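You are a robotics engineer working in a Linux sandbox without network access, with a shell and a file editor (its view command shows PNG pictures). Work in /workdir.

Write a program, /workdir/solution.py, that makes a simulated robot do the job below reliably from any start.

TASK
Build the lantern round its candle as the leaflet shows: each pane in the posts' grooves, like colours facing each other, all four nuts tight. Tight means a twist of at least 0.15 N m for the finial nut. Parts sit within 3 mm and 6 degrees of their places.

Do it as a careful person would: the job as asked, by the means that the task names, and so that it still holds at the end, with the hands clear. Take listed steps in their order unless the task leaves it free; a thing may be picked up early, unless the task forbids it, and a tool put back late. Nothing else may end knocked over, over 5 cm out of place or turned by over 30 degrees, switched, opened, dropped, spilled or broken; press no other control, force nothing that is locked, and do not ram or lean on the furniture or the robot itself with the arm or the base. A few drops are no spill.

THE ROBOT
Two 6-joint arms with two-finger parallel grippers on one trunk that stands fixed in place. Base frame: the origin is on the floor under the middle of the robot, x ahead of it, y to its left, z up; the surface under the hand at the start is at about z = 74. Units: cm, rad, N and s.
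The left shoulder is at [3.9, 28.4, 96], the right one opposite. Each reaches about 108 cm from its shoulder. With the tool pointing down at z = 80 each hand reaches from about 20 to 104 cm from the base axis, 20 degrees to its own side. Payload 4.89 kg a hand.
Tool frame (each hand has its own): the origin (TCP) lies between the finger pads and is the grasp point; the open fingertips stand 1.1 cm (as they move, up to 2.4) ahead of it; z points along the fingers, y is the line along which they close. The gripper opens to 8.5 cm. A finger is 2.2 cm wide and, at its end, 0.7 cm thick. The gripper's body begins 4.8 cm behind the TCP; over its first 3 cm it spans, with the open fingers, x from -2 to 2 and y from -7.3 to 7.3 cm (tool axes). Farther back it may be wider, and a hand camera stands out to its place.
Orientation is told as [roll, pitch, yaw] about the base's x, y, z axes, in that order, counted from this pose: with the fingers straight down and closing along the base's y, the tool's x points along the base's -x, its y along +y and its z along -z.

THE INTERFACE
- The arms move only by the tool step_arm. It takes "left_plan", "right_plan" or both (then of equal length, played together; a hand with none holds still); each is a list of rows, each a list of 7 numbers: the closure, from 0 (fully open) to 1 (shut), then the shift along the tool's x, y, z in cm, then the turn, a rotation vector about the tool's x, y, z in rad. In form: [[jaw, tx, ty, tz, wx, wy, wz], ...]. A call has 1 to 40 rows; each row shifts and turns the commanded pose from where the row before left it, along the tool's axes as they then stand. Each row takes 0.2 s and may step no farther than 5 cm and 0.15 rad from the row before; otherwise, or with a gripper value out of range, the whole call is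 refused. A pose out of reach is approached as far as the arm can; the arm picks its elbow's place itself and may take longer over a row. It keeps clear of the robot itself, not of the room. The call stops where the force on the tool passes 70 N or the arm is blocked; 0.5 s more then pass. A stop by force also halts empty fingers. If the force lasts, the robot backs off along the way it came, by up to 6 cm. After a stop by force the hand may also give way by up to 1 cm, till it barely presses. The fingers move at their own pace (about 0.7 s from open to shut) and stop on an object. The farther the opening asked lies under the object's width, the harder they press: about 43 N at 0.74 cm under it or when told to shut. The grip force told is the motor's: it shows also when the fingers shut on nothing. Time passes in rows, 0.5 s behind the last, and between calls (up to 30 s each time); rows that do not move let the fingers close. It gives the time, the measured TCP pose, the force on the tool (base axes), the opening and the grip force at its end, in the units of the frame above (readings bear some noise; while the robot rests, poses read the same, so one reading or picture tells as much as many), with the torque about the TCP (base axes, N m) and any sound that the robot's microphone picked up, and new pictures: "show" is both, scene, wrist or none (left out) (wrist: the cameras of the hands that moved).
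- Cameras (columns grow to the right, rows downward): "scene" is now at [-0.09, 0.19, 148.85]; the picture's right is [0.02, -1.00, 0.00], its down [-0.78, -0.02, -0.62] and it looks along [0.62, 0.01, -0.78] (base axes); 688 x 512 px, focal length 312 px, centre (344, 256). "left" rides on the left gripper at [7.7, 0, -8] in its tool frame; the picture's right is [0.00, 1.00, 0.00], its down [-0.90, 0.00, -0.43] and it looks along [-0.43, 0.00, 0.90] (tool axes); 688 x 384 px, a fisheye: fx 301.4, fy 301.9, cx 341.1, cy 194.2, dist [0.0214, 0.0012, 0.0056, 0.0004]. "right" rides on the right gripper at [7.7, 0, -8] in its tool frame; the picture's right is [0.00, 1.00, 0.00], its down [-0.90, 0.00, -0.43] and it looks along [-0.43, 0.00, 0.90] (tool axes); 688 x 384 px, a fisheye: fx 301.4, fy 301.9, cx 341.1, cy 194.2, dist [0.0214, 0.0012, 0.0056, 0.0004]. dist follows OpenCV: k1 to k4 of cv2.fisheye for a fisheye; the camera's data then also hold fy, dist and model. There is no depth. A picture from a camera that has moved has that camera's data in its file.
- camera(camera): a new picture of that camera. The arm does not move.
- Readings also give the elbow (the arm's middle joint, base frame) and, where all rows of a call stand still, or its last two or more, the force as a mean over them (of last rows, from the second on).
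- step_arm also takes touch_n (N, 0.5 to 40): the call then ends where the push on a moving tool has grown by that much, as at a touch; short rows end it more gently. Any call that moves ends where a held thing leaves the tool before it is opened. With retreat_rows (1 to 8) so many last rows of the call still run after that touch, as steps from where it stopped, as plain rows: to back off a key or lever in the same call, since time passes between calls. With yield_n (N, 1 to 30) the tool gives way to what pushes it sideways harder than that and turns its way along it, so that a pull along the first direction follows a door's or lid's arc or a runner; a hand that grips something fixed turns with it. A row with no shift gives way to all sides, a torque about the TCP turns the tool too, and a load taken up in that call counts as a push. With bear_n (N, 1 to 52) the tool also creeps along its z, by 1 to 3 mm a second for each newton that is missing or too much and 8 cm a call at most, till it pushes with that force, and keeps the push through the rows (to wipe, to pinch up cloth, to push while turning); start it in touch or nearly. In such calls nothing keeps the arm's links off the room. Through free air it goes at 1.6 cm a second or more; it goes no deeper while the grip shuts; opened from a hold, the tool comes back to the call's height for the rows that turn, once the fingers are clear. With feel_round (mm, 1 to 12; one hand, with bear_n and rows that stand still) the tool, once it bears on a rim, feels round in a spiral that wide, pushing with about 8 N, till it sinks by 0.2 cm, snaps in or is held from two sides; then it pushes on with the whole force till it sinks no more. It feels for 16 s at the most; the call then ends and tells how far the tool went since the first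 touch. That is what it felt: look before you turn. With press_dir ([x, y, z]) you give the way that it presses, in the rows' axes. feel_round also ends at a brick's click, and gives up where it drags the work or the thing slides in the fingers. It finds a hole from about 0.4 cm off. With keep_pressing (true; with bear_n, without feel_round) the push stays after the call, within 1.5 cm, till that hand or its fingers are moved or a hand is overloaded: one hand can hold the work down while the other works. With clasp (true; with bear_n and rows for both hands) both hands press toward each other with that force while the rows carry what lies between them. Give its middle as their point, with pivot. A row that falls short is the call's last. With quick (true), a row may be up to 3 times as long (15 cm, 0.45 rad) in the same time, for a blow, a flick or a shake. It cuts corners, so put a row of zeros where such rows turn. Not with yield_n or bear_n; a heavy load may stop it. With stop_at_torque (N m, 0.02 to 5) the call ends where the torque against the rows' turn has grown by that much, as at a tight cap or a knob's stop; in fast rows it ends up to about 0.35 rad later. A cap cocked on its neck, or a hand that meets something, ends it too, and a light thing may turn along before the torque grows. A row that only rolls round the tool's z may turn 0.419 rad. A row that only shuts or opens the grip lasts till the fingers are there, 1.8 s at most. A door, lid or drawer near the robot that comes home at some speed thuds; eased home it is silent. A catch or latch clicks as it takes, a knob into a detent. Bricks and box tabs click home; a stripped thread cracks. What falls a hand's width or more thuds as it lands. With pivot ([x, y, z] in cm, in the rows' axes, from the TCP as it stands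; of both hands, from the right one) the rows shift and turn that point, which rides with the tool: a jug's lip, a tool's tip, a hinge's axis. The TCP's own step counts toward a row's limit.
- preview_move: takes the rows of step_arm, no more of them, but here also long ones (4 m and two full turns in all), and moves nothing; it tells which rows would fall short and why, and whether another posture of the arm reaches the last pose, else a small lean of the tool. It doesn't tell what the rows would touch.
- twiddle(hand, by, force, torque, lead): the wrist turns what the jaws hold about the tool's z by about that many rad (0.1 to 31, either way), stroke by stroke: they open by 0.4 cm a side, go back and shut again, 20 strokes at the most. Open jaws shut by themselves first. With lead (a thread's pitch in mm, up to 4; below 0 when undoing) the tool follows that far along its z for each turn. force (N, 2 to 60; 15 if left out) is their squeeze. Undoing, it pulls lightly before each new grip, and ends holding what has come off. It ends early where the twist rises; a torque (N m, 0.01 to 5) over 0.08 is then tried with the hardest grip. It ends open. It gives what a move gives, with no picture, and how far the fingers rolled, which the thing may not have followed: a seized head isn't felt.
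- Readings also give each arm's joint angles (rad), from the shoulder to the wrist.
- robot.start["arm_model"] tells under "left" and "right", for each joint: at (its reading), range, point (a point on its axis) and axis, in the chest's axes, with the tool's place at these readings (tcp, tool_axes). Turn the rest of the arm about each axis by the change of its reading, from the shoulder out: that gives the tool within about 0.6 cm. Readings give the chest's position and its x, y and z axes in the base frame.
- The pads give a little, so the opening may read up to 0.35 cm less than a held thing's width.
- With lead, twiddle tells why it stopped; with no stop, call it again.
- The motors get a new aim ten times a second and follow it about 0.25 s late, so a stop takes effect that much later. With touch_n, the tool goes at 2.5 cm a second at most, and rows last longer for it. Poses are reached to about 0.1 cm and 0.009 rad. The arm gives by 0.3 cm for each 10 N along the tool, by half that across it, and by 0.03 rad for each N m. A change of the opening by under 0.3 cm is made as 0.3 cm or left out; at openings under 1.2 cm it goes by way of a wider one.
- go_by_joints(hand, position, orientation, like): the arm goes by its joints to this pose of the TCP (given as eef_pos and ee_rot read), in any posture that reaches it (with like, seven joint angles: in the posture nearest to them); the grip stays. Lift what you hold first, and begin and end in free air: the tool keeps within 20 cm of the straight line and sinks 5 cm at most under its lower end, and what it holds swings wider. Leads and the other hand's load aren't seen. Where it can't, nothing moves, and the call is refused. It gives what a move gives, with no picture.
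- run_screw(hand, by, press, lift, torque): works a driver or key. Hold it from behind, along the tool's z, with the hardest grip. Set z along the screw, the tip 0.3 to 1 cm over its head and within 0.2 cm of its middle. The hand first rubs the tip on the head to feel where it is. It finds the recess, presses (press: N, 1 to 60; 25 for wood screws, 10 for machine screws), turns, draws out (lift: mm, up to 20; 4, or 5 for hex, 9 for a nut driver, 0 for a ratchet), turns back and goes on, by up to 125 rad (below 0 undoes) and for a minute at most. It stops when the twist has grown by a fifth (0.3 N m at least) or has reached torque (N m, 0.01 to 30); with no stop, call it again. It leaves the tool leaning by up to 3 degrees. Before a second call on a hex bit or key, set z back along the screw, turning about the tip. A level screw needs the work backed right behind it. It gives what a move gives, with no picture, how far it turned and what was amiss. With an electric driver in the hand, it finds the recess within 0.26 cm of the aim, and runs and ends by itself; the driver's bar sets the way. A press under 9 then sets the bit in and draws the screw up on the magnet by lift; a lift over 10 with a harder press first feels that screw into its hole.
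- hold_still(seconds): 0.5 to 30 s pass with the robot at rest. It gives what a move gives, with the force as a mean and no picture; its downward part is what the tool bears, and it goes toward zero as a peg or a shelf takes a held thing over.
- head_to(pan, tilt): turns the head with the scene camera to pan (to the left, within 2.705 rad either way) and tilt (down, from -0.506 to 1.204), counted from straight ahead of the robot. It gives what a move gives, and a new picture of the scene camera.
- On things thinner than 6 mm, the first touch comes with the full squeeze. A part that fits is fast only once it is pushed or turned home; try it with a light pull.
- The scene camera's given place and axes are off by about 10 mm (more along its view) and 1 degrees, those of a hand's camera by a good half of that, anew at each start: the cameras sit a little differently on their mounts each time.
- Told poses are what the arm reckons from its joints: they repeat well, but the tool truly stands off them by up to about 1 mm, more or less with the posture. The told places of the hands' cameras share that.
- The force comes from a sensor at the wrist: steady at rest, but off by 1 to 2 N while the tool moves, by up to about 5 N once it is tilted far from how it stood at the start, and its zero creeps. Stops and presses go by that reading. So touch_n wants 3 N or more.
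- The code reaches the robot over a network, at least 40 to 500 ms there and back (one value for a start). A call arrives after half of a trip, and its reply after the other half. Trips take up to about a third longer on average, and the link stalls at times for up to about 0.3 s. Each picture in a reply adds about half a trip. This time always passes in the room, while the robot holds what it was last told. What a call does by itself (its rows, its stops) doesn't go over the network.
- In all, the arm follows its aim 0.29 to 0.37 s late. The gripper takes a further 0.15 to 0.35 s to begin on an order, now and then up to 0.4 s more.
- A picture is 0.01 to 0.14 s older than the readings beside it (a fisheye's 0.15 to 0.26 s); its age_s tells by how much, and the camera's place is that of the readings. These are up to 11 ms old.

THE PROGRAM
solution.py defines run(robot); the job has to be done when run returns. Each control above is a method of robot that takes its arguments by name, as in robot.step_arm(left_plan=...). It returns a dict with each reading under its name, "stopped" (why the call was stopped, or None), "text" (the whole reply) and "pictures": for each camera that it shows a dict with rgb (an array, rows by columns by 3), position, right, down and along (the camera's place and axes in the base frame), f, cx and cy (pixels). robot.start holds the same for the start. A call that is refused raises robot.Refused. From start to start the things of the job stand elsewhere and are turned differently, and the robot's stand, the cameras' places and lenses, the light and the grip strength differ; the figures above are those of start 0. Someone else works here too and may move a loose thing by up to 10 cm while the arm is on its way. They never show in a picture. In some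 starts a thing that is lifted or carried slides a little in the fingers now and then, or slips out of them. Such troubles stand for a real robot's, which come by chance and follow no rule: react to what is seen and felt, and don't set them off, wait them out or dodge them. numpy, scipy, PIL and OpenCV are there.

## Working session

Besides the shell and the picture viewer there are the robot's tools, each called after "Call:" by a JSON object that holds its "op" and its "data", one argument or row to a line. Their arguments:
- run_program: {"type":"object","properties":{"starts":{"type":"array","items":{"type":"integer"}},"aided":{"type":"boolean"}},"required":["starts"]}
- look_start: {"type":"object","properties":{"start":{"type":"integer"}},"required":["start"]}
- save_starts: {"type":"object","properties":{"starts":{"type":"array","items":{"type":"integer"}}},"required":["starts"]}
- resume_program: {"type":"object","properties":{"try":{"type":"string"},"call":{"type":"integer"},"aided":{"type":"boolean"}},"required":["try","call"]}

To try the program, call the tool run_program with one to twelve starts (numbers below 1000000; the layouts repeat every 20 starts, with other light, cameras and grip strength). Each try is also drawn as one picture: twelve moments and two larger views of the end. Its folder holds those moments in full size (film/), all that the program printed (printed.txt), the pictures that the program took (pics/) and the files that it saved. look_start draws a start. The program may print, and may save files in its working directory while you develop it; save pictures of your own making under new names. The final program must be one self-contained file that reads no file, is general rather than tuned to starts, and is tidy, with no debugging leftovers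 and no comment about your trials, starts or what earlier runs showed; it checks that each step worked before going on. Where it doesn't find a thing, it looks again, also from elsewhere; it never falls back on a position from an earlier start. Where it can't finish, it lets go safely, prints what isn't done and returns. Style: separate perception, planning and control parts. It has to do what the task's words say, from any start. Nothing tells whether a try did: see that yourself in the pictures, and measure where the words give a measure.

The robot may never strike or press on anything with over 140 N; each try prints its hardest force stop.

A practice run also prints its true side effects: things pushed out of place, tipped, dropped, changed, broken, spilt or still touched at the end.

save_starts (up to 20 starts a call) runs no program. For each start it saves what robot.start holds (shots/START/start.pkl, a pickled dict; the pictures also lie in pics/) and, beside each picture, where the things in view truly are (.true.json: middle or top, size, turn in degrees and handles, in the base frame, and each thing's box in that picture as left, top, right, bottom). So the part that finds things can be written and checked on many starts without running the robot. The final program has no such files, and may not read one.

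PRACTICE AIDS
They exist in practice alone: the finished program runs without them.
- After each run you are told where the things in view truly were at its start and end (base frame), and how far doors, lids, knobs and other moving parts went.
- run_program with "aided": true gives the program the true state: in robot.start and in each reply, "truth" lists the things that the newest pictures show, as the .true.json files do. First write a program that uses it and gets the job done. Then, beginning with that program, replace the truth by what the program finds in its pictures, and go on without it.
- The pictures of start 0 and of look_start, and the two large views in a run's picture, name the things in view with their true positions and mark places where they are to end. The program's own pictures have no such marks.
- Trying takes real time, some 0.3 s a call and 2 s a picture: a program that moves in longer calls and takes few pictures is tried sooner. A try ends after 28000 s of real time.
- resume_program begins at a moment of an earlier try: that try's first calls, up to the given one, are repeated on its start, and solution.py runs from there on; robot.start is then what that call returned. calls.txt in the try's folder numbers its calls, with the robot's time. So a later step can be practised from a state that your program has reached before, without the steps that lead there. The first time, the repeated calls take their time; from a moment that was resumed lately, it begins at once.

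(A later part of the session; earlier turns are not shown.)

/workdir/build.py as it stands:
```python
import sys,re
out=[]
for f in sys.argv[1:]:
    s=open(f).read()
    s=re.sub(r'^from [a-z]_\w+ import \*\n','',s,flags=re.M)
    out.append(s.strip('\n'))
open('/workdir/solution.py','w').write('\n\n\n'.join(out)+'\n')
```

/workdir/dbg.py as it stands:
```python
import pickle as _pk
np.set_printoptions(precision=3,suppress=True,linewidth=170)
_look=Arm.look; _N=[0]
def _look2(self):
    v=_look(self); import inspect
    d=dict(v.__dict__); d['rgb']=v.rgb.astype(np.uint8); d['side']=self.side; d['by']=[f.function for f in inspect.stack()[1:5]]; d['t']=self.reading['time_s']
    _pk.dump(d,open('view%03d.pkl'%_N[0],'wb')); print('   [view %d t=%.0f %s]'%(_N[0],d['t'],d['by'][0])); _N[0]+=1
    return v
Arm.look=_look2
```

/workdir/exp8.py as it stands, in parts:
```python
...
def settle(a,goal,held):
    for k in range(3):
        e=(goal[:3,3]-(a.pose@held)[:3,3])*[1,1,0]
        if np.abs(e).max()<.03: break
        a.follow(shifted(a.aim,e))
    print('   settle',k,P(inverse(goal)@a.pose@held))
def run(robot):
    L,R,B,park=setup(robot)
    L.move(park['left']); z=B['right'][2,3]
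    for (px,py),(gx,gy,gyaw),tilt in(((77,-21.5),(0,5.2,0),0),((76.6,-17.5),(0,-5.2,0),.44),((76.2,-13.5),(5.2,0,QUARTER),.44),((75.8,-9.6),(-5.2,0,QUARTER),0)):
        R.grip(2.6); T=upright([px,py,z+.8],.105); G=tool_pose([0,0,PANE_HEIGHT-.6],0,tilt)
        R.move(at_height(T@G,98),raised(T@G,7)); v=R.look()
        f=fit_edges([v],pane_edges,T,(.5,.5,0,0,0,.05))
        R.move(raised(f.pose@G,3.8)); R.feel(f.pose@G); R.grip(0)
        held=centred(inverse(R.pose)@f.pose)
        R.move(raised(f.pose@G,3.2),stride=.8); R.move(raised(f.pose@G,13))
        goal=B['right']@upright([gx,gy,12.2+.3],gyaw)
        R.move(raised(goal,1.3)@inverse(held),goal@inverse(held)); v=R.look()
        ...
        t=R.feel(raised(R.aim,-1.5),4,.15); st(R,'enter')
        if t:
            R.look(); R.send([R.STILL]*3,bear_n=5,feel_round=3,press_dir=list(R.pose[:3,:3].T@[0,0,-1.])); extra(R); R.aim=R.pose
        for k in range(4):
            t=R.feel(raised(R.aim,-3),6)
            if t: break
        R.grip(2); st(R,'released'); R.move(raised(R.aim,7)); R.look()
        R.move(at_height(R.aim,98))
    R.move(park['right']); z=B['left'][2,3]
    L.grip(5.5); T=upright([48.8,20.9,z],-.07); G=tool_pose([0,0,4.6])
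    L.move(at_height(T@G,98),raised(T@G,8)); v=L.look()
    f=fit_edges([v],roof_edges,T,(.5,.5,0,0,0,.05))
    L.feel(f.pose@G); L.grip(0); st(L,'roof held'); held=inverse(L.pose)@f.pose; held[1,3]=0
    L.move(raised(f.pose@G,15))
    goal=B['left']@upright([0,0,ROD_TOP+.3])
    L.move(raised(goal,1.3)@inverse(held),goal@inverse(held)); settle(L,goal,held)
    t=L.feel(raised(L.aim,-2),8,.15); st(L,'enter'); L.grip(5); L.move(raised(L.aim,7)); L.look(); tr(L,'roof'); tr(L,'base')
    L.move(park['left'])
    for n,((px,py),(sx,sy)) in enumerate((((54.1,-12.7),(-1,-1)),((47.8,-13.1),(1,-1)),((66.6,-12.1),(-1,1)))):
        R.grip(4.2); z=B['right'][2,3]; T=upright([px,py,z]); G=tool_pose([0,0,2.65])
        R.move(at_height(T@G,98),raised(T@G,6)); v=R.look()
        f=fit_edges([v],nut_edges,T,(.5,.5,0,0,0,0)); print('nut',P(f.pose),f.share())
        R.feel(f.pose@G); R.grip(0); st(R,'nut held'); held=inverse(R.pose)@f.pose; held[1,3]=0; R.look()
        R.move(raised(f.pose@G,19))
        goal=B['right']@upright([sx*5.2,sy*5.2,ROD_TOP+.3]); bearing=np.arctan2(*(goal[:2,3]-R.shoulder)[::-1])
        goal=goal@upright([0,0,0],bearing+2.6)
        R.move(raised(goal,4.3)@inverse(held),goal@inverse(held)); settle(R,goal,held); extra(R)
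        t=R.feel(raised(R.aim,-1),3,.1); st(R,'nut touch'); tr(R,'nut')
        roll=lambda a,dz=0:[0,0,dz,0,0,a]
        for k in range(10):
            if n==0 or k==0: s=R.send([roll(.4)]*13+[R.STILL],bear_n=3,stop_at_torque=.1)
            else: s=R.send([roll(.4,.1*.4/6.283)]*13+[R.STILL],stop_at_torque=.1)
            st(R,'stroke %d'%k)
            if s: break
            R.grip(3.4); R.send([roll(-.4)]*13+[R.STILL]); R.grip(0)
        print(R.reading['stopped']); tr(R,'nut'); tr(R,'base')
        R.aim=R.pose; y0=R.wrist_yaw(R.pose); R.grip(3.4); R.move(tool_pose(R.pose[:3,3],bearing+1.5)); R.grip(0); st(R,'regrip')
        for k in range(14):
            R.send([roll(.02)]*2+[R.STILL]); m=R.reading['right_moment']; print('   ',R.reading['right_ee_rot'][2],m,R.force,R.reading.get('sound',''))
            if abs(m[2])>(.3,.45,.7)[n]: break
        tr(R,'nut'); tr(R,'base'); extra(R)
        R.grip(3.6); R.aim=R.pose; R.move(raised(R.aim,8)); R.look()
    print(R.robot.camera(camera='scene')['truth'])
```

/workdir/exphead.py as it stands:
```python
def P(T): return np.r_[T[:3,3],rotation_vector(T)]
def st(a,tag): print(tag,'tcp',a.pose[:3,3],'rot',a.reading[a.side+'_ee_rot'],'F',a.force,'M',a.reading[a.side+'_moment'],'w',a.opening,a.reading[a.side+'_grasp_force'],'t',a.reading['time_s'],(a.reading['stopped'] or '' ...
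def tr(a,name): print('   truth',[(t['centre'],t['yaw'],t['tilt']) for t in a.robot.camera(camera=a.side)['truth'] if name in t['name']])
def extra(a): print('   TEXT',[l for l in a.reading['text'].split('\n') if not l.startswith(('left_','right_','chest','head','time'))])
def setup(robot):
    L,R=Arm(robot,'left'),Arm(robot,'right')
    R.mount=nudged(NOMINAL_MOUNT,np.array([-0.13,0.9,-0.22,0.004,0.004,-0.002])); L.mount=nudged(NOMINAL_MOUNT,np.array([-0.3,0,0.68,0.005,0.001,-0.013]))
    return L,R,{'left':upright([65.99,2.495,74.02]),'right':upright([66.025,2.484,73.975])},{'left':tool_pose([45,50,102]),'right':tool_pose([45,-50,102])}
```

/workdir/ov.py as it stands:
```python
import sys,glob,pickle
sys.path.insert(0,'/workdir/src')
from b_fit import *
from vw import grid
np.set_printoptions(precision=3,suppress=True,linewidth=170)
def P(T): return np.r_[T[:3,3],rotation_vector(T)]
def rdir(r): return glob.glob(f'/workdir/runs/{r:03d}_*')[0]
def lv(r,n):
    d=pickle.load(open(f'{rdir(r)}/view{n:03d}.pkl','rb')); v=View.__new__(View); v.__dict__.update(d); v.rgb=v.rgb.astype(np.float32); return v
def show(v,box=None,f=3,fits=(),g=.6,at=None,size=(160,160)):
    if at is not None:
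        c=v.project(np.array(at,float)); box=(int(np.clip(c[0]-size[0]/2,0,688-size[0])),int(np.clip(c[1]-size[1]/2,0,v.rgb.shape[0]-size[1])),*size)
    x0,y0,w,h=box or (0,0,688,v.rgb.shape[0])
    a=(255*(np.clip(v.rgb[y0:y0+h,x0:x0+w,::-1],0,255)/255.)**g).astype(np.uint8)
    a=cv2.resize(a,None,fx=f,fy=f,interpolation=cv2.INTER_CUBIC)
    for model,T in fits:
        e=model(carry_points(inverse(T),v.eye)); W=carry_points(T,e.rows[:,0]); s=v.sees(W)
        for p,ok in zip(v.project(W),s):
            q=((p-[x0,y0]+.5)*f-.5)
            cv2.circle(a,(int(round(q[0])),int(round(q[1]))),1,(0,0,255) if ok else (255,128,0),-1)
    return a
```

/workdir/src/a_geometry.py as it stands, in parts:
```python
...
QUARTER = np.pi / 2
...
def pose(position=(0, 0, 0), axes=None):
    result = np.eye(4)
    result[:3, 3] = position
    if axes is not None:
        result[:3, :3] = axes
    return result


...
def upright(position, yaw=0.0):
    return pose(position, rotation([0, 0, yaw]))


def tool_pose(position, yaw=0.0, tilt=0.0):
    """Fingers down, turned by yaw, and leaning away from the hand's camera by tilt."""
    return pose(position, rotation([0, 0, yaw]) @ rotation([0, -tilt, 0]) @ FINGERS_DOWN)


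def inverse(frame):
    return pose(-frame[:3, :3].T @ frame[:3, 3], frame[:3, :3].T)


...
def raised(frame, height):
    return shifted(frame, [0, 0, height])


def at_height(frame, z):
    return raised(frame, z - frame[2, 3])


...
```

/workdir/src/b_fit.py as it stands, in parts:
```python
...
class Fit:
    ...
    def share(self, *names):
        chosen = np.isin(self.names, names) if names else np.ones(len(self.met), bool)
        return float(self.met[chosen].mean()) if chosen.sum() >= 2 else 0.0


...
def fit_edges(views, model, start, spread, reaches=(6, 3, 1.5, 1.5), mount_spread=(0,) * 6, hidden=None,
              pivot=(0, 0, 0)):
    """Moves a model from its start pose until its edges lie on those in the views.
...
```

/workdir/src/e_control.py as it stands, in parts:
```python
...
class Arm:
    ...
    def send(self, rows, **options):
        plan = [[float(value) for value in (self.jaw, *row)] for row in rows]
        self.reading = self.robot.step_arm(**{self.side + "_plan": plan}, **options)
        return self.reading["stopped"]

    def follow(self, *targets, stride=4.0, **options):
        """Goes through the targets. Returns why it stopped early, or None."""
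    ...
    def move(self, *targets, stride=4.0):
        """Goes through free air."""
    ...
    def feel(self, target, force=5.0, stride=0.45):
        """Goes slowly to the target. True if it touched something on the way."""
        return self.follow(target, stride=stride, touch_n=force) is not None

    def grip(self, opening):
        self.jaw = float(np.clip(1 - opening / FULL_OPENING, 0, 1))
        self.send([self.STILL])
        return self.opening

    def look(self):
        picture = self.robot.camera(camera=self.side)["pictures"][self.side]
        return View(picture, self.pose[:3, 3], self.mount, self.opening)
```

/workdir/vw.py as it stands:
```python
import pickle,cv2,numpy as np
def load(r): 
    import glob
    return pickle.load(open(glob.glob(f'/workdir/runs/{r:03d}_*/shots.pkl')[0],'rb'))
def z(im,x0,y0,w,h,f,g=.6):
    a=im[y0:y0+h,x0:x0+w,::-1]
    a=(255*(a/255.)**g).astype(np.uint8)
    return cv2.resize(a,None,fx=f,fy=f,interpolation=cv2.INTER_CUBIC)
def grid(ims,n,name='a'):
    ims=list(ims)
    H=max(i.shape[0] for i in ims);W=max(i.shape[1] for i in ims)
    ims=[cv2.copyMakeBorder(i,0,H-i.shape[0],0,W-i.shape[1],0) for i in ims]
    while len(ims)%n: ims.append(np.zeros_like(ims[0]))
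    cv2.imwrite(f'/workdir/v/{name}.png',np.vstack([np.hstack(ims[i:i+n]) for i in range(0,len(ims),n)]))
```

Call:
{"op": "resume_program", "data": {
  "try": "007_start4",
  "call": 156,
  "aided": true
}}

```text
start 4: the program crashed; ended at 647 s after 176 calls; force stops 0; side effects: ln roof is still touched; ln nut3 is still touched; picture: runs/010_start4/film.png
truly, at the start (base frame, cm): lantern candle middle [55.6, -33.1, 76.9], turned -29.0 degrees; grooved post middle [67.4, 20.9, 80.9], turned -94.0 degrees; grooved post middle [66.9, 14.3, 80.9], turned -94.0 degrees; grooved post middle [73.9, 20.4, 80.9], turned -94.0 degrees; grooved post middle [73.5, 13.9, 80.9], turned -94.0 degrees; amber pane middle [75.8, -9.6, 80.2], turned 6.0 degrees; violet pane middle [77.0, -21.5, 80.2], turned 6.0 degrees; amber pane middle [76.2, -13.5, 80.2], turned 6.0 degrees; violet pane middle [76.6, -17.5, 80.2], turned 6.0 degrees; lantern roof middle [48.8, 20.9, 76.1], turned -4.0 degrees; finial nut middle [66.6, -12.1, 75.1], turned -30.0 degrees; finial nut middle [54.1, -12.7, 75.1], turned -108.0 degrees; finial nut middle [69.1, -32.4, 75.1], turned -145.0 degrees; finial nut middle [47.8, -13.1, 75.1], turned -46.0 degrees; peg board middle [70.4, 17.4, 75.5], turned -94.0 degrees; lantern base middle [66.0, 2.5, 80.7], turned -90.0 degrees
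truly, at the end (base frame, cm): lantern candle middle [66.0, 2.5, 78.1], turned -31.0 degrees; grooved post middle [60.8, 7.6, 80.7], turned -90.0 degrees; grooved post middle [60.8, -2.7, 80.7], turned 0.0 degrees; grooved post middle [71.3, 7.8, 80.7], turned 180.0 degrees; grooved post middle [71.3, -2.7, 80.7], turned 90.0 degrees; amber pane middle [60.8, 2.5, 80.6], turned 90.0 degrees; amber pane middle [71.2, 2.6, 80.6], turned 90.0 degrees; lantern roof middle [68.1, 1.3, 89.0], turned -8.0 degrees; finial nut middle [66.6, -12.1, 75.1], turned -30.0 degrees; finial nut middle [62.2, 1.0, 87.7], turned -80.0 degrees; finial nut middle [69.1, -32.4, 75.1], turned -145.0 degrees; finial nut middle [71.4, -2.7, 89.4], turned 134.0 degrees; lantern base middle [66.0, 2.5, 80.7], turned -90.0 degrees; pane rack middle [76.4, -15.5, 75.7], turned -84.0 degrees; leaflet middle [94.5, -2.1, 87.3], turned -90.0 degrees; peg board middle [70.4, 17.4, 75.5], turned -94.0 degrees
 0.01] w 2.43 42.9 t 569.6 
stroke 3 tcp [60.85 -2.69 89.71] rot [0.002, -0.009, -1.977] F [-0.5  0.1  2.7] M [0.02, -0.05, 0.0] w 0.0 33.3 t 580.2 
stroke 4 tcp [60.8  -2.69 89.74] rot [0.002, 0.0, 2.674] F [ 0.9  0.3 -0.2] M [-0.05, 0.11, 0.08] w 0.0 33.4 t 588.5 stopped in row 3 (right hand): the held 
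stopped in row 3 (right hand): the held thing left the tool; the commanded pose is now the measured one
   truth [([66.6, -12.1, 75.1], -30.0, 0), ([62.2, 1.0, 87.6], -80.0, 7), ([69.1, -32.4, 75.1], -145.0, 0), ([47.8, -13.1, 75.1], -46.0, 0)]
   truth [([66.0, 2.5, 80.7], -90.0, 0)]
regrip tcp [60.81 -2.68 89.74] rot [0.0, 0.0, 2.119] F [ 0.06  0.12 -0.3 ] M [0.0, 0.04, -0.01] w 0.0 32.3 t 595.9 
    2.077 [0.05, 0.05, 0.0] [ 0.5 -0.4 -0.5] 
    2.038 [0.0, -0.03, 0.0] [-0.1  0.  -0.9] 
    1.996 [-0.01, 0.04, 0.0] [ 0.3 -0.1 -0.7] 
    1.96 [-0.02, -0.04, 0.01] [-0.2  0.  -1.4] 
    1.92 [0.03, -0.02, 0.0] [ 0.  -0.2 -1. ] 
    1.878 [0.02, 0.04, 0.0] [ 0.4 -0.1 -1. ] 
    1.841 [0.0, 0.04, -0.01] [ 0.4 -0.1 -0.9] 
    1.799 [-0.03, 0.05, -0.01] [ 0.5  0.  -0.7] 
    1.763 [0.0, -0.04, -0.01] [-0.1  0.  -1.5] 
    1.722 [0.0, 0.09, -0.01] [ 0.6 -0.1 -1.1] 
    1.681 [-0.03, 0.01, 0.0] [ 0.2  0.2 -1. ] 
    1.639 [-0.05, 0.02, 0.01] [ 0.2  0.3 -0.8] 
    1.597 [0.0, -0.02, 0.0] [ 0.   0.  -0.7] 
    1.555 [0.01, 0.0, -0.01] [ 0.   0.  -0.8] 
   truth [([66.6, -12.1, 75.1], -30.0, 0), ([62.2, 1.0, 87.6], -80.0, 7), ([69.1, -32.4, 75.1], -145.0, 0), ([47.8, -13.1, 75.1], -46.0, 0)]
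   truth [([66.0, 2.5, 80.7], -90.0, 0)]
   TEXT ["right joints allow a turn about the tool's z of: [4.189, -1.92]"]
   [view 17 t=620 run]
   [view 18 t=627 run]
nut [ 47.888 -13.15   73.975   0.      0.      0.   ] 0.7166666666666667
nut held tcp [ 47.94 -13.08  76.59] rot [0.004, 0.0, 0.002] F [-0.04 -0.15 -0.65] M [0.05, -0.01, 0.03] w 2.59 42.6 t 633.2 
   [view 19 t=633 run]
Traceback (most recent call last):
  File "solution.py", line 602, in run
    R.move(raised(goal,4.3)@inverse(held),goal@inverse(held)); settle(R,goal,held); extra(R)
    ~~~~~~^^^^^^^^^^^^^^^^^^^^^^^^^^^^^^^^^^^^^^^^^^^^^^^^^^^
  File "solution.py", line 516, in move
    raise Setback(f"the {self.side} hand fell short of its aim")
<run_path>.Setback: the right hand fell short of its aim
```

```bash
cd /workdir && head -60 runs/010_start4/printed.txt | cut -c1-260; python -c "
from ov import *
V=[lv(10,n) for n in (12,13,14,15,16,17)]
grid([show(v,f=1,g=.8) for v in V],2)
"
```

```text
   [view 0 t=312 run]
   [view 1 t=326 run]
in hand [ 0.055  0.01   0.01  -0.    -0.002 -0.001] [1.0, 1.0, 1.0, 1.0]
   settle 0 [0.004 0.026 0.01  0.    0.    0.002]
enter tcp [66.01  7.7  96.34] rot [0.0, 0.0, 0.002] F [0.4 0.1 0.7] M [-0.03, 0.04, 0.0] w 0.29 37.7 t 328.1 stopped in row 6 (right hand): the force
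   [view 2 t=328 run]
   TEXT ["right joints allow a turn about the tool's z of: [2.443, -3.491]", 'the right tool went since the first touch: [0.1, -0.06, -7.82]']
released tcp [66.12  7.65 85.35] rot [-0.002, -0.017, 0.004] F [-0.29  0.27 -0.29] M [-0.05, 0.0, 0.0] w 1.98 0.1 t 343.4 
   [view 3 t=345 run]
   [view 4 t=354 run]
   [view 5 t=369 run]
in hand [ 0.19   0.016 -0.06  -0.    -0.011 -0.001] [1.0, 1.0, 0.7777777777777778, 1.0]
   settle 2 [ 0.042  0.034 -0.08   0.002 -0.003 -0.002]
enter tcp [65.96 -2.71 95.26] rot [0.002, -0.443, -0.003] F [-0.55  1.62 -2.02] M [-0.19, -0.13, -0.09] w 0.29 37.6 t 377.2 
released tcp [66.06 -2.7  85.44] rot [0.002, -0.443, -0.003] F [-0.92  1.61 -1.16] M [-0.17, -0.14, -0.08] w 1.98 0.1 t 388.1 
   [view 6 t=390 run]
   [view 7 t=396 run]
   [view 8 t=412 run]
in hand [-0.037  0.001  0.008 -0.001 -0.003 -0.001] [1.0, 0.9375, 0.8055555555555556, 1.0]
   settle 2 [-0.087  0.016 -0.04  -0.002  0.003  0.002]
enter tcp [71.2   2.38 95.29] rot [-0.002, -0.438, 1.574] F [ 0.17 -2.23 -2.13] M [0.33, -0.04, 0.01] w 0.29 37.8 t 419.5 
released tcp [71.24  2.46 85.46] rot [-0.002, -0.442, 1.574] F [ 0.74 -2.19 -1.28] M [0.3, 0.05, 0.05] w 1.98 0.0 t 430.3 
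   [view 9 t=432 run]
   [view 10 t=440 run]
   [view 11 t=455 run]
in hand [-0.002 -0.001 -0.067 -0.001 -0.005 -0.   ] [1.0, 1.0, 0.9642857142857143, 1.0]
   settle 2 [ 0.032 -0.015 -0.07   0.     0.003 -0.002]
enter tcp [60.8   2.5  95.18] rot [0.0, 0.005, 1.569] F [ 0.35  0.36 -0.82] M [-0.07, 0.03, 0.01] w 0.29 37.3 t 462.5 
released tcp [60.82  2.49 85.67] rot [0.0, 0.003, 1.569] F [-0.12  0.08 -0.37] M [-0.02, -0.04, -0.01] w 1.98 0.1 t 473.2 
   [view 12 t=475 run]
   [view 13 t=488 run]
roof held tcp [48.82 20.95 78.7 ] rot [-0.003, 0.0, -0.072] F [-0.51 -0.08  1.04] M [-0.36, -0.12, -0.17] w 3.58 42.6 t 495.6 
   settle 0 [-0.013  0.005  0.03   0.001  0.003  0.006]
enter tcp [66.06  2.51 92.43] rot [-0.002, 0.002, 0.007] F [ 0.4  0.  -0.2] M [-0.01, -0.11, -0.03] w 3.55 42.7 t 504.1 stopped in row 4 (left hand): the force 
   [view 14 t=507 run]
   truth [([66.0, 2.6, 89.5], -8.0, 0)]
   truth [([66.0, 2.5, 80.7], -90.0, 0)]
   [view 15 t=521 run]
nut [ 54.221 -12.669  73.975   0.      0.      0.   ] 0.7166666666666667
nut held tcp [ 54.19 -12.77  76.59] rot [0.004, 0.002, 0.001] F [-0.44  0.1  -0.24] M [-0.04, -0.08, 0.01] w 2.4 42.8 t 526.8 
   [view 16 t=527 run]
   settle 2 [ 0.053 -0.027 -0.01   0.     0.    -0.003]
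   TEXT ["right joints allow a turn about the tool's z of: [5.76, -0.175]"]
nut touch tcp [60.8  -2.68 90.28] rot [0.004, 0.002, -3.063] F [ 0.1  0.1 -0.4] M [-0.01, -0.03, 0.0] w 2.4 42.6 t 542.1 stopped in row 4 (right hand): the force
   truth [([66.6, -12.1, 75.1], -30.0, 0), ([60.8, -2.7, 88.8], 72.0, 0), ([69.1, -32.4, 75.1], -145.0, 0), ([47.8, -13.1, 75.1], -46.0, 0)]
stroke 0 tcp [60.83 -2.68 90.27] rot [-0.002, -0.002, -1.981] F [0.  0.  2.9] M [-0.04, -0.02, 0.01] w 2.4 43.5 t 546.3 
stroke 1 tcp [60.84 -2.67 90.17] rot [0.003, -0.002, -1.982] F [0.4 1.4 2.3] M [-0.04, 0.02, 0.01] w 2.56 42.7 t 557.6 
stroke 2 tcp [60.88 -2.68 90.05] rot [0.004, -0.007, -1.981] F [-0.3  1.   2.4] M [-0.11, -0.08, 0.01] w 2.43 42.9 t 569.6 
stroke 3 tcp [60.85 -2.69 89.71] rot [0.002, -0.009, -1.977] F [-0.5  0.1  2.7] M [0.02, -0.05, 0.0] w 0.0 33.3 t 580.2 
stroke 4 tcp [60.8  -2.69 89.74] rot [0.002, 0.0, 2.674] F [ 0.9  0.3 -0.2] M [-0.05, 0.11, 0.08] w 0.0 33.4 t 588.5 stopped in row 3 (right hand): the held 
stopped in row 3 (right hand): the held thing left the tool; the commanded pose is now the measured one
   truth [([66.6, -12.1, 75.1], -30.0, 0), ([62.2, 1.0, 87.6], -80.0, 7), ([69.1, -32.4, 75.1], -145.0, 0), ([47.8, -13.1, 75.1], -46.0, 0)]
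   truth [([66.0, 2.5, 80.7], -90.0, 0)]
regrip tcp [60.81 -2.68 89.74] rot [0.0, 0.0, 2.119] F [ 0.06  0.12 -0.3 ] M [0.0, 0.04, -0.01] w 0.0 32.3 t 595.9 
    2.077 [0.05, 0.05, 0.0] [ 0.5 -0.4 -0.5] 
    2.038 [0.0, -0.03, 0.0] [-0.1  0.  -0.9] 
    1.996 [-0.01, 0.04, 0.0] [ 0.3 -0.1 -0.7] 
    1.96 [-0.02, -0.04, 0.01] [-0.2  0.  -1.4] 
    1.92 [0.03, -0.02, 0.0] [ 0.  -0.2 -1. ] 
    1.878 [0.02, 0.04, 0.0] [ 0.4 -0.1 -1. ] 
```

View /workdir/v/a.png

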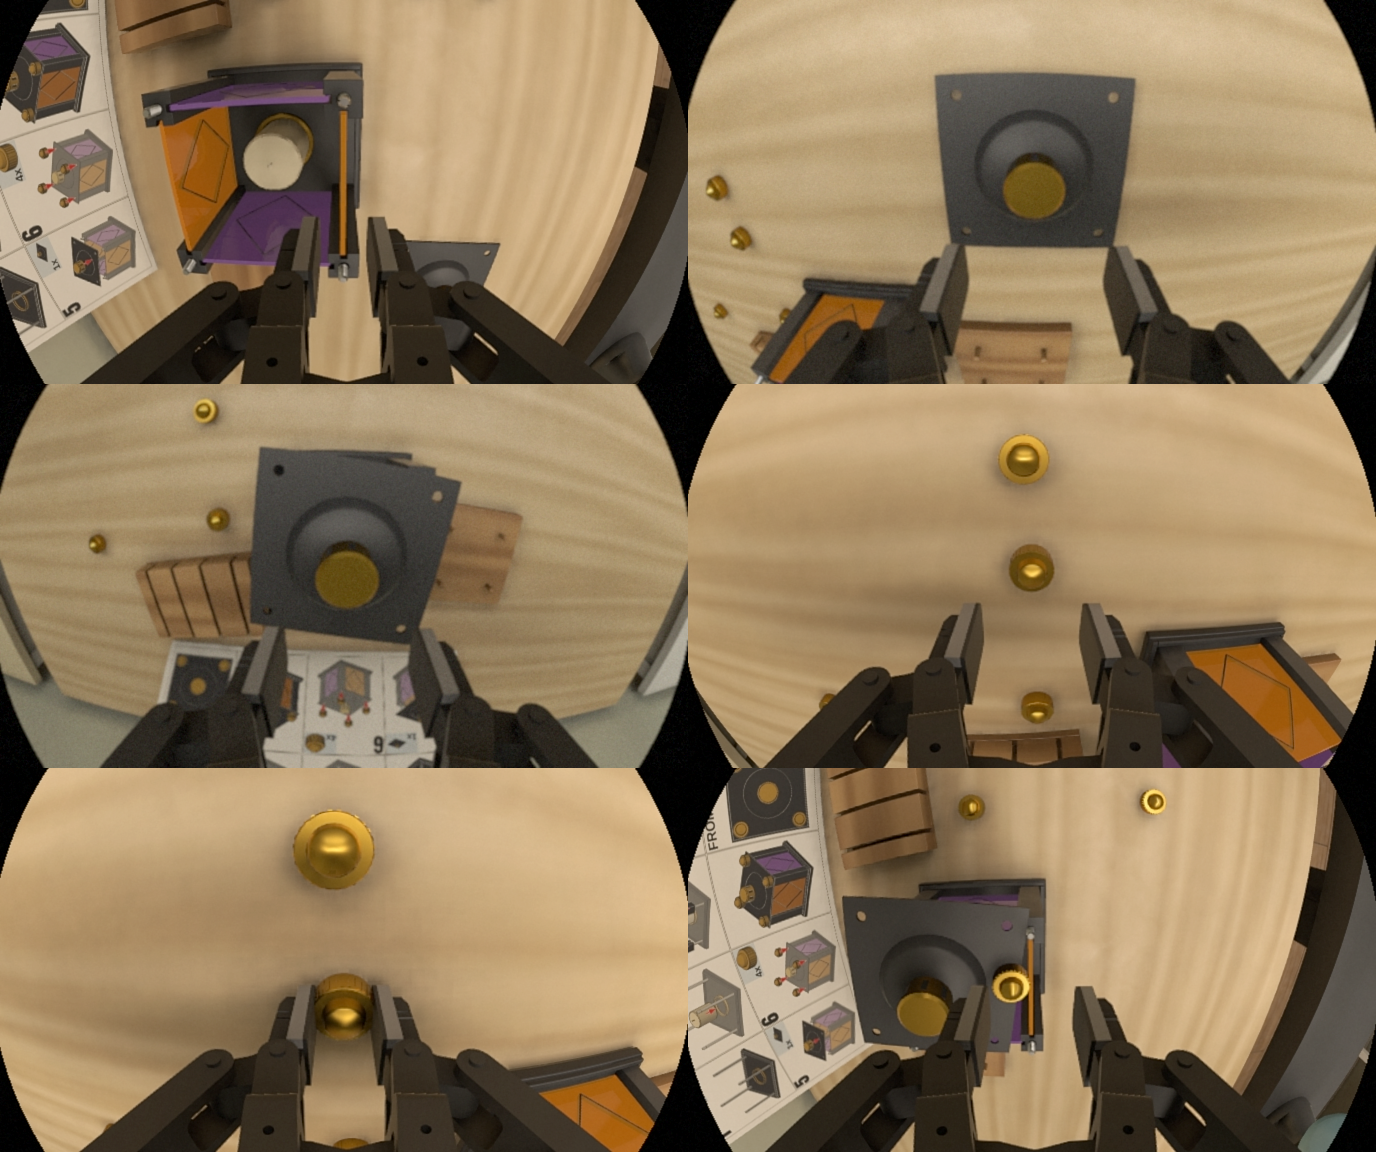

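```bash
cd /workdir && python - <<'EOF'
s=open('exp8.py').read()
a=s.index("    for (px,py),(gx,gy,gyaw),tilt in"); b=s.index("    R.move(park['right']); z=B['left']")
s=s[:a]+s[b:]
s=s.replace("""    L.move(raised(f.pose@G,15))
""","""    L.move(raised(f.pose@G,15)); v=L.look()
    f=fit_edges([v],roof_edges,v.tool@held,(.2,.05,.1,.02,.02,.2),reaches=(16,10,5,2.5,1.5),pivot=(0,0,3)); print('in hand',P(inverse(v.tool@held)@f.pose),[f.share(n) for n in('plate','knob')])
    held=inverse(v.tool)@f.pose
""")
s=s.replace("settle(L,goal,held)\n","""v=L.look()
    f=fit_edges([v],roof_edges,v.tool@held,(.2,.05,.1,.02,.02,.2),pivot=(0,0,3)); print('in hand',P(inverse(v.tool@held)@f.pose),[f.share(n) for n in('plate','knob')])
    held=inverse(v.tool)@f.pose; L.move(goal@inverse(held)); settle(L,goal,held)\n""")
s=s.replace("st(L,'enter'); L.grip(5)","st(L,'enter')\n    if L.pose[2,3]>91.5: L.send([L.STILL]*3,bear_n=5,feel_round=3); extra(L); L.aim=L.pose; st(L,'felt')\n    L.grip(5)")
s=s.replace("goal=goal@upright([0,0,0],bearing+2.6)","goal=goal@upright([0,0,0],bearing+2.5)")
s=s.replace("((47.8,-13.1),(1,-1))","((47.8,-13.1),(1,-1))")
s=s.replace("R.move(raised(goal,4.3)@inverse(held),goal@inverse(held))","R.move(raised(upright(goal[:3,3]),4.3)@inverse(held));R.move(raised(goal,4.3)@inverse(held),goal@inverse(held))")
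s=s.replace("R.move(raised(f.pose@G,19))","R.move(raised(f.pose@G,19))")
s=s.replace("R.aim=R.pose; R.move(raised(R.aim,8)); R.look()","R.aim=R.pose; R.move(raised(R.aim,8)); R.look(); R.move(tool_pose(R.aim[:3,3]))")
open('exp9.py','w').write(s)
EOF
python build.py src/a_geometry.py src/b_fit.py src/e_control.py dbg.py exphead.py exp9.py; tail -32 runs/010_start4/printed.txt | head -3 | cut -c1-200;  python -c "
from ov import *
V=[lv(10,n) for n in (13,14,16,17)]
grid([show(V[0],(270,120,150,120),5),show(V[1],(270,120,150,120),5),show(V[2],(270,10,150,280),4),show(V[3],(250,160,150,120),5)],2)
"
```

```text
    2.038 [0.0, -0.03, 0.0] [-0.1  0.  -0.9] 
    1.996 [-0.01, 0.04, 0.0] [ 0.3 -0.1 -0.7] 
    1.96 [-0.02, -0.04, 0.01] [-0.2  0.  -1.4] 
```

Call:
{"op": "resume_program", "data": {
  "try": "007_start4",
  "call": 156,
  "aided": true
}}

```text
start 4: the program crashed; ended at 324 s after 10 calls; force stops 0; side effects: none; picture: runs/011_start4/film.png
truly, at the start (base frame, cm): lantern candle middle [55.6, -33.1, 76.9], turned -29.0 degrees; grooved post middle [67.4, 20.9, 80.9], turned -94.0 degrees; grooved post middle [66.9, 14.3, 80.9], turned -94.0 degrees; grooved post middle [73.9, 20.4, 80.9], turned -94.0 degrees; grooved post middle [73.5, 13.9, 80.9], turned -94.0 degrees; amber pane middle [75.8, -9.6, 80.2], turned 6.0 degrees; violet pane middle [77.0, -21.5, 80.2], turned 6.0 degrees; amber pane middle [76.2, -13.5, 80.2], turned 6.0 degrees; violet pane middle [76.6, -17.5, 80.2], turned 6.0 degrees; lantern roof middle [48.8, 20.9, 76.1], turned -4.0 degrees; finial nut middle [66.6, -12.1, 75.1], turned -30.0 degrees; finial nut middle [54.1, -12.7, 75.1], turned -108.0 degrees; finial nut middle [69.1, -32.4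, 75.1], turned -145.0 degrees; finial nut middle [47.8, -13.1, 75.1], turned -46.0 degrees; peg board middle [70.4, 17.4, 75.5], turned -94.0 degrees; lantern base middle [66.0, 2.5, 80.7], turned -90.0 degrees
truly, at the end (base frame, cm): lantern candle middle [66.0, 2.5, 78.1], turned -31.0 degrees; grooved post middle [60.8, 7.6, 80.7], turned -90.0 degrees; grooved post middle [60.8, -2.7, 80.7], turned 0.0 degrees; grooved post middle [71.2, 7.8, 80.7], turned -180.0 degrees; grooved post middle [71.2, -2.7, 80.7], turned 90.0 degrees; amber pane middle [75.8, -9.6, 80.2], turned 6.0 degrees; violet pane middle [77.0, -21.5, 80.2], turned 6.0 degrees; amber pane middle [76.2, -13.5, 80.2], turned 6.0 degrees; violet pane middle [76.6, -17.5, 80.2], turned 6.0 degrees; lantern roof middle [48.7, 20.9, 76.1], turned -4.0 degrees; finial nut middle [66.6, -12.1, 75.1], turned -30.0 degrees; finial nut middle [54.1, -12.7, 75.1], turned -108.0 degrees; finial nut middle [69.1, -32.4, 75.1], turned -145.0 degrees; finial nut middle [47.8, -13.1, 75.1], turned -46.0 degrees; peg board middle [70.4, 17.4, 75.5], turned -94.0 degrees; lantern base middle [66.0, 2.5, 80.7], turned -90.0 degrees
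   [view 0 t=315 run]
roof held tcp [48.83 20.88 78.71] rot [0.004, 0.002, -0.077] F [-0.46 -0.13  1.1 ] M [0.1, -0.13, -0.03] w 3.58 42.5 t 321.9 
Traceback (most recent call last):
  File "solution.py", line 570, in run
    L.move(raised(f.pose@G,15)); v=L.look()
    ~~~~~~^^^^^^^^^^^^^^^^^^^^^
  File "solution.py", line 510, in move
    raise Setback(f"the {self.side} hand was stopped: {stopped}")
<run_path>.Setback: the left hand was stopped: stopped in row 5 (left hand): the held thing left the tool; the commanded pose is now the measured one
```

View /workdir/v/a.png

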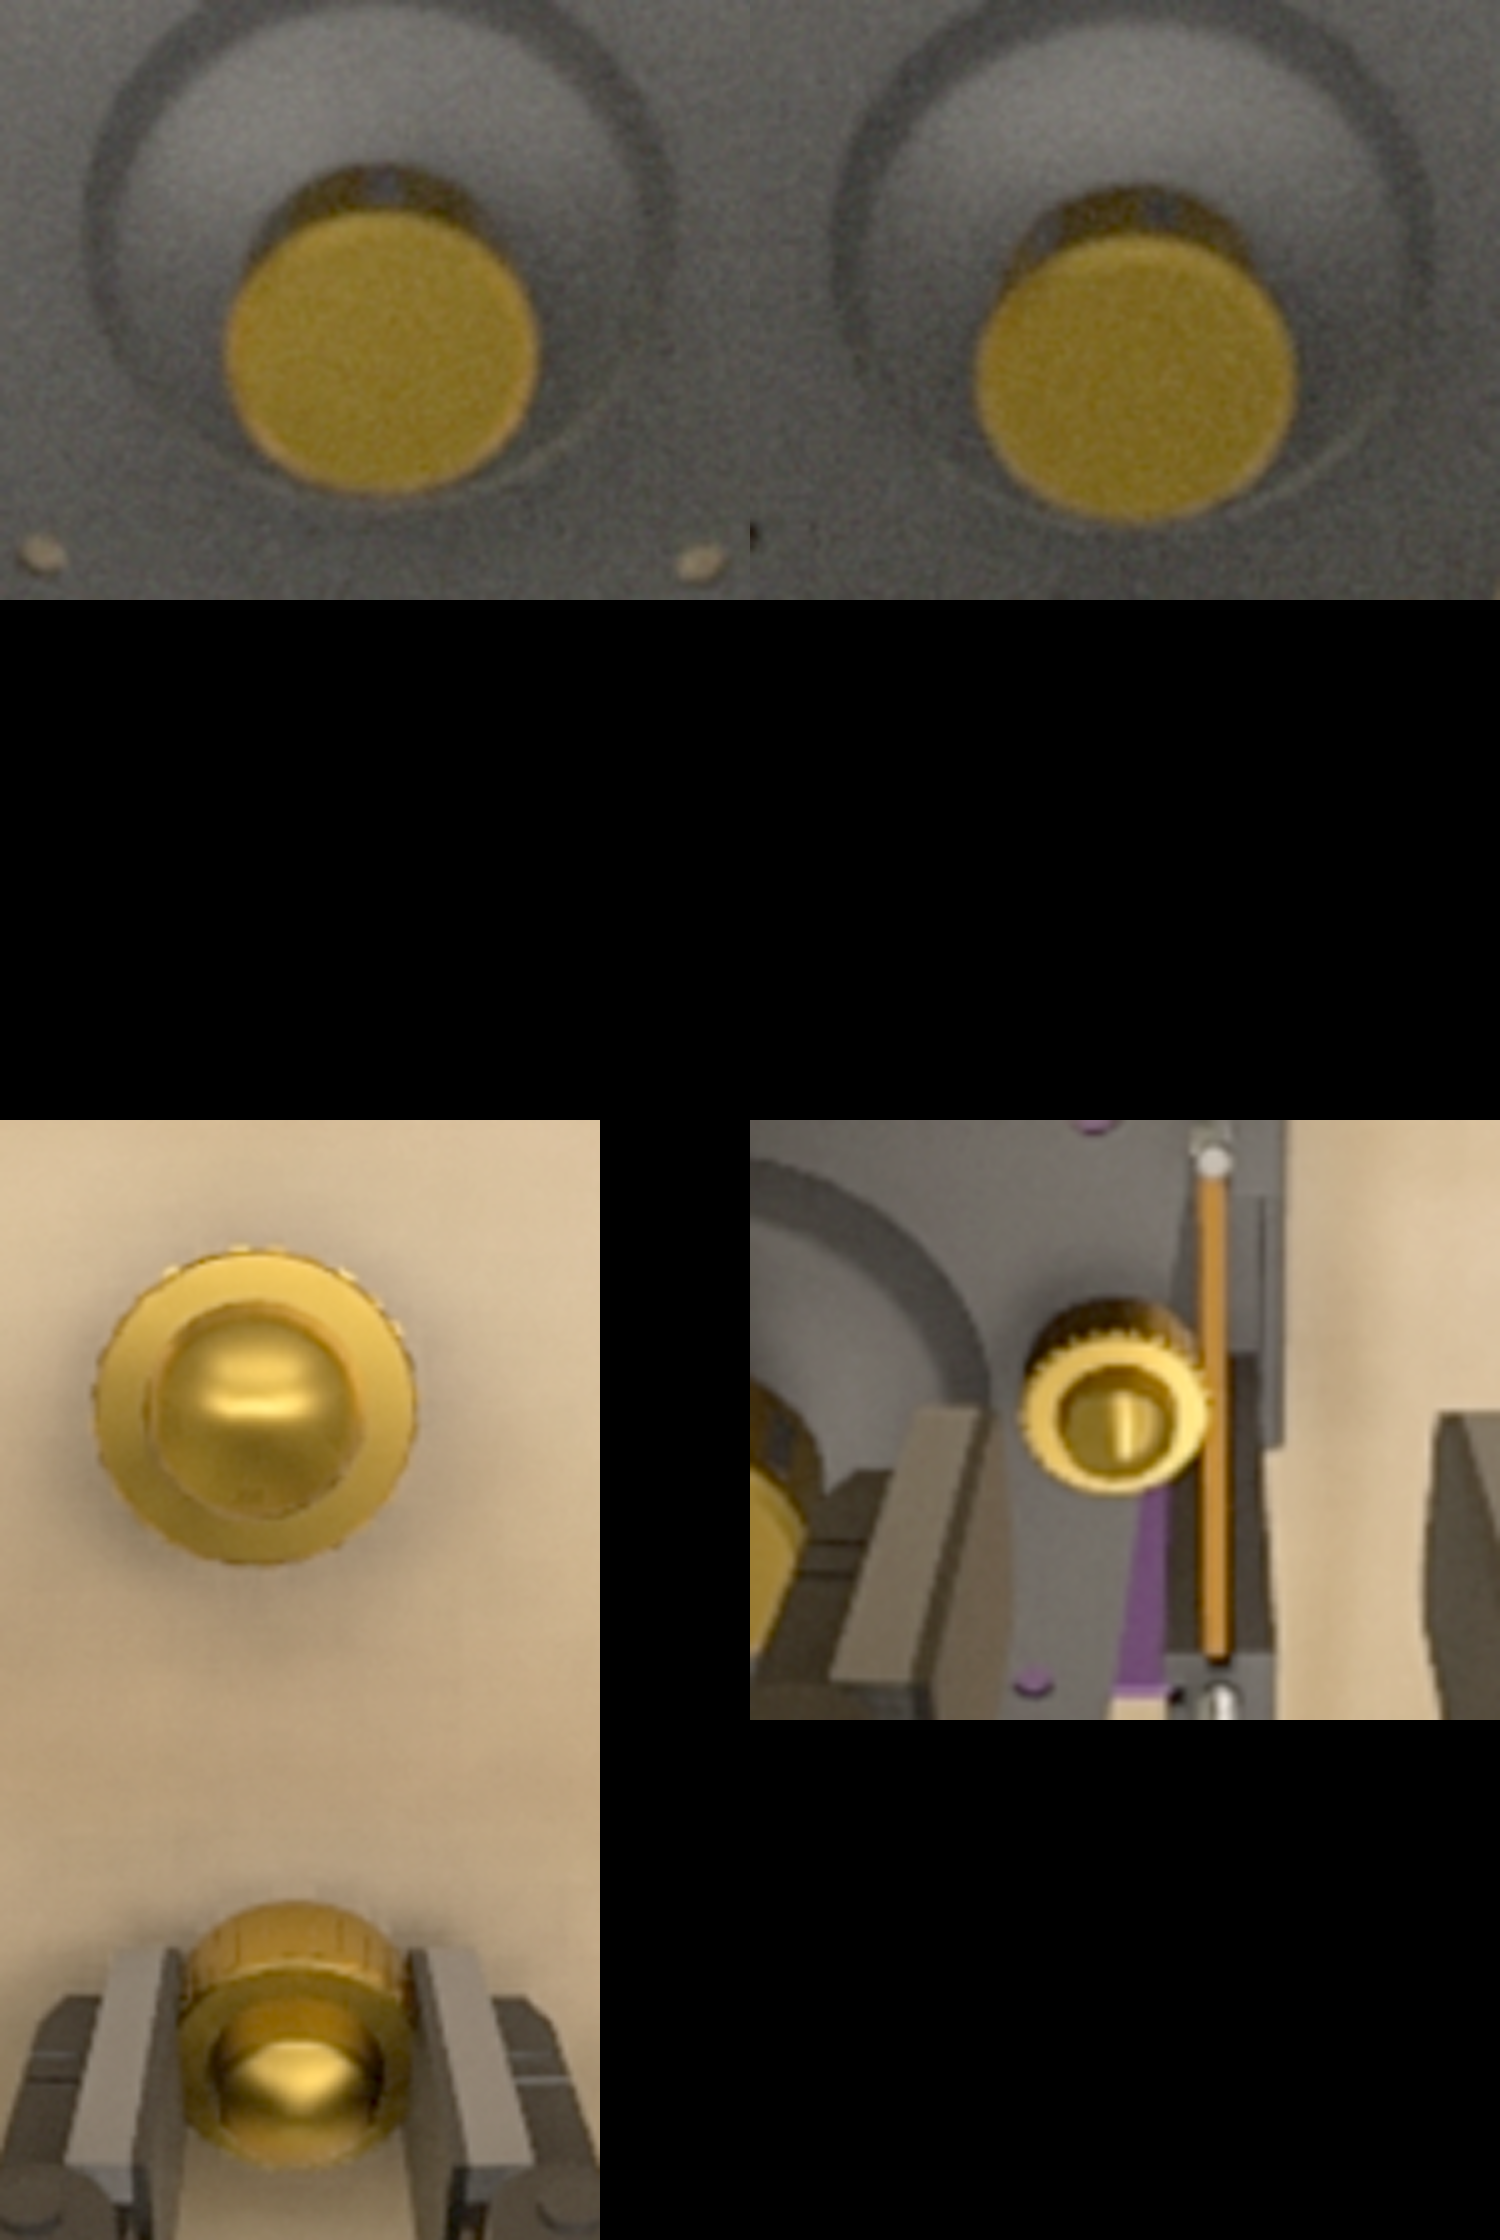

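```bash
cd /workdir && cat > exp10.py <<'EOF'
def run(robot):
    L,R,B,park=setup(robot)
    z=B['left'][2,3]
    L.move(at_height(L.aim,100)); T=upright([48.8,20.9,z],-.07)
    L.move(tool_pose([45,45,100]))
    R.move(tool_pose([45,-10,100])); R.move(tool_pose([47,2,84],QUARTER,0.9)); R.look()
    R.move(tool_pose([47,-2,83],-QUARTER,-0.9)); R.look()
    for h,stride in((4.6,1),(4.6,4),(4.6,4),(4.0,4),(4.0,4),(5.3,4),(5.3,4),(4.6,4)):
        L.grip(5.5); G=tool_pose([0,0,h])
        L.move(at_height(T@G,92),raised(T@G,8)); v=L.look()
        f=fit_edges([v],roof_edges,T,(.5,.5,0,0,0,.2),reaches=(16,10,5,2.5,1.5)); T=f.pose
        L.feel(f.pose@G); L.grip(0); st(L,'roof held %.1f'%h); held=inverse(L.pose)@f.pose; R.look()
        s=L.follow(raised(f.pose@G,12),stride=stride); st(L,'lifted'); extra(L); v=L.look(); R.look()
        if s: continue
        f=fit_edges([v],roof_edges,v.tool@held,(.2,.05,.1,.02,.02,.2),reaches=(16,10,5,2.5,1.5),pivot=(0,0,3)); print('in hand',P(inverse(v.tool@held)@f.pose),[f.share(n) for n in('plate','knob')])
        L.follow(raised(T@G,1)); L.feel(raised(T@G,-.5)); st(L,'down')
EOF
python build.py src/a_geometry.py src/b_fit.py src/e_control.py dbg.py exphead.py exp10.py
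```

```text
(no output)
```

Call:
{"op": "resume_program", "data": {
  "try": "007_start4",
  "call": 156,
  "aided": true
}}

```text
start 4: the program ran to its end; ended at 471 s after 95 calls; force stops 0; side effects: none; picture: runs/012_start4/film.png
truly, at the start (base frame, cm): lantern candle middle [55.6, -33.1, 76.9], turned -29.0 degrees; grooved post middle [67.4, 20.9, 80.9], turned -94.0 degrees; grooved post middle [66.9, 14.3, 80.9], turned -94.0 degrees; grooved post middle [73.9, 20.4, 80.9], turned -94.0 degrees; grooved post middle [73.5, 13.9, 80.9], turned -94.0 degrees; amber pane middle [75.8, -9.6, 80.2], turned 6.0 degrees; violet pane middle [77.0, -21.5, 80.2], turned 6.0 degrees; amber pane middle [76.2, -13.5, 80.2], turned 6.0 degrees; violet pane middle [76.6, -17.5, 80.2], turned 6.0 degrees; lantern roof middle [48.8, 20.9, 76.1], turned -4.0 degrees; finial nut middle [66.6, -12.1, 75.1], turned -30.0 degrees; finial nut middle [54.1, -12.7, 75.1], turned -108.0 degrees; finial nut middle [69.1, -32.4, 75.1], turned -145.0 degrees; finial nut middle [47.8, -13.1, 75.1], turned -46.0 degrees; peg board middle [70.4, 17.4, 75.5], turned -94.0 degrees; lantern base middle [66.0, 2.5, 80.7], turned -90.0 degrees
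truly, at the end (base frame, cm): lantern candle middle [66.0, 2.5, 78.1], turned -31.0 degrees; grooved post middle [60.8, 7.6, 80.7], turned -90.0 degrees; grooved post middle [60.8, -2.7, 80.7], turned 0.0 degrees; grooved post middle [71.2, 7.8, 80.7], turned -180.0 degrees; grooved post middle [71.2, -2.7, 80.7], turned 90.0 degrees; amber pane middle [75.8, -9.6, 80.2], turned 6.0 degrees; violet pane middle [77.0, -21.5, 80.2], turned 6.0 degrees; amber pane middle [76.2, -13.5, 80.2], turned 6.0 degrees; violet pane middle [76.6, -17.5, 80.2], turned 6.0 degrees; lantern roof middle [48.7, 20.9, 76.1], turned -4.0 degrees; finial nut middle [66.6, -12.1, 75.1], turned -30.0 degrees; finial nut middle [54.1, -12.7, 75.1], turned -108.0 degrees; finial nut middle [69.1, -32.4, 75.1], turned -145.0 degrees; finial nut middle [47.8, -13.1, 75.1], turned -46.0 degrees; lantern base middle [66.0, 2.5, 80.7], turned -90.0 degrees; peg board middle [70.4, 17.4, 75.5], turned -94.0 degrees
.39  0.    1.19] M [0.03, -0.13, 0.01] w 3.58 42.7 t 413.9 
   [view 19 t=325 run]
lifted tcp [48.77 20.88 90.11] rot [-0.002, 0.002, -0.075] F [-0.78  0.62 -2.57] M [-0.11, -0.11, -0.01] w 3.58 42.7 t 416.5 
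   TEXT ["left joints allow a turn about the tool's z of: [3.142, -2.967]"]
   [view 20 t=416 run]
   [view 21 t=325 run]
in hand [-0.004  0.053 -0.05   0.008  0.     0.001] [0.9761904761904762, 0.15789473684210525]
down tcp [48.8  20.9  78.14] rot [-0.002, 0.004, -0.075] F [-0.8  0.  -1.6] M [0.0, -0.1, 0.0] w 3.58 42.9 t 420.8 stopped in row 5 (left hand): the force 
   [view 22 t=425 run]
roof held 5.3 tcp [48.82 20.88 79.42] rot [-0.002, 0.004, -0.073] F [-0.16  0.12  0.56] M [-0.44, -0.05, -0.1] w 3.58 42.3 t 432.5 
   [view 23 t=325 run]
lifted tcp [48.77 20.87 91.4 ] rot [-0.002, 0.004, -0.075] F [-0.2  -0.01 -2.16] M [0.03, 0.01, 0.0] w 3.58 42.3 t 435.1 
   TEXT ["left joints allow a turn about the tool's z of: [3.142, -2.967]"]
   [view 24 t=435 run]
   [view 25 t=325 run]
in hand [ 0.019  0.001 -0.02  -0.007  0.     0.002] [0.9555555555555556, 0.13333333333333333]
down tcp [48.81 20.87 79.41] rot [-0.002, -0.002, -0.075] F [-0.3  0.3 -1.6] M [-0.04, -0.05, 0.01] w 3.58 42.2 t 439.3 stopped in row 5 (left hand): the force 
   [view 26 t=444 run]
roof held 5.3 tcp [48.79 20.96 79.42] rot [-0.002, -0.002, -0.075] F [-0.72  0.34  0.62] M [-0.01, -0.09, 0.02] w 3.58 42.8 t 450.7 
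   [view 27 t=325 run]
lifted tcp [48.74 20.93 91.39] rot [-0.002, -0.002, -0.073] F [-0.57  0.37 -2.03] M [-0.05, -0.03, 0.0] w 3.58 42.8 t 453.3 
   TEXT ["left joints allow a turn about the tool's z of: [3.142, -2.967]"]
   [view 28 t=453 run]
   [view 29 t=325 run]
in hand [ 0.027  0.058 -0.     0.016 -0.001  0.001] [0.9550561797752809, 0.3888888888888889]
down tcp [48.81 20.94 79.4 ] rot [-0.002, -0.002, -0.075] F [ 0.   0.  -1.8] M [0.0, -0.01, 0.0] w 3.58 42.6 t 457.5 stopped in row 5 (left hand): the force 
   [view 30 t=462 run]
roof held 4.6 tcp [48.78 20.86 78.69] rot [-0.002, -0.002, -0.073] F [-0.15 -0.14  0.96] M [0.19, -0.06, -0.01] w 3.58 41.8 t 469.1 
   [view 31 t=325 run]
lifted tcp [48.79 20.85 89.23] rot [-0.002, 0.0, -0.073] F [ 0.1 -0.4 -0.8] M [0.07, 0.01, -0.02] w 0.0 26.2 t 470.9 stopped in row 5 (left hand): the held t
   TEXT ["left joints allow a turn about the tool's z of: [3.142, -2.967]", 'stopped in row 5 (left hand): the held thing left the tool; the commanded pose is now the measured one']
   [view 32 t=471 run]
   [view 33 t=325 run]
```

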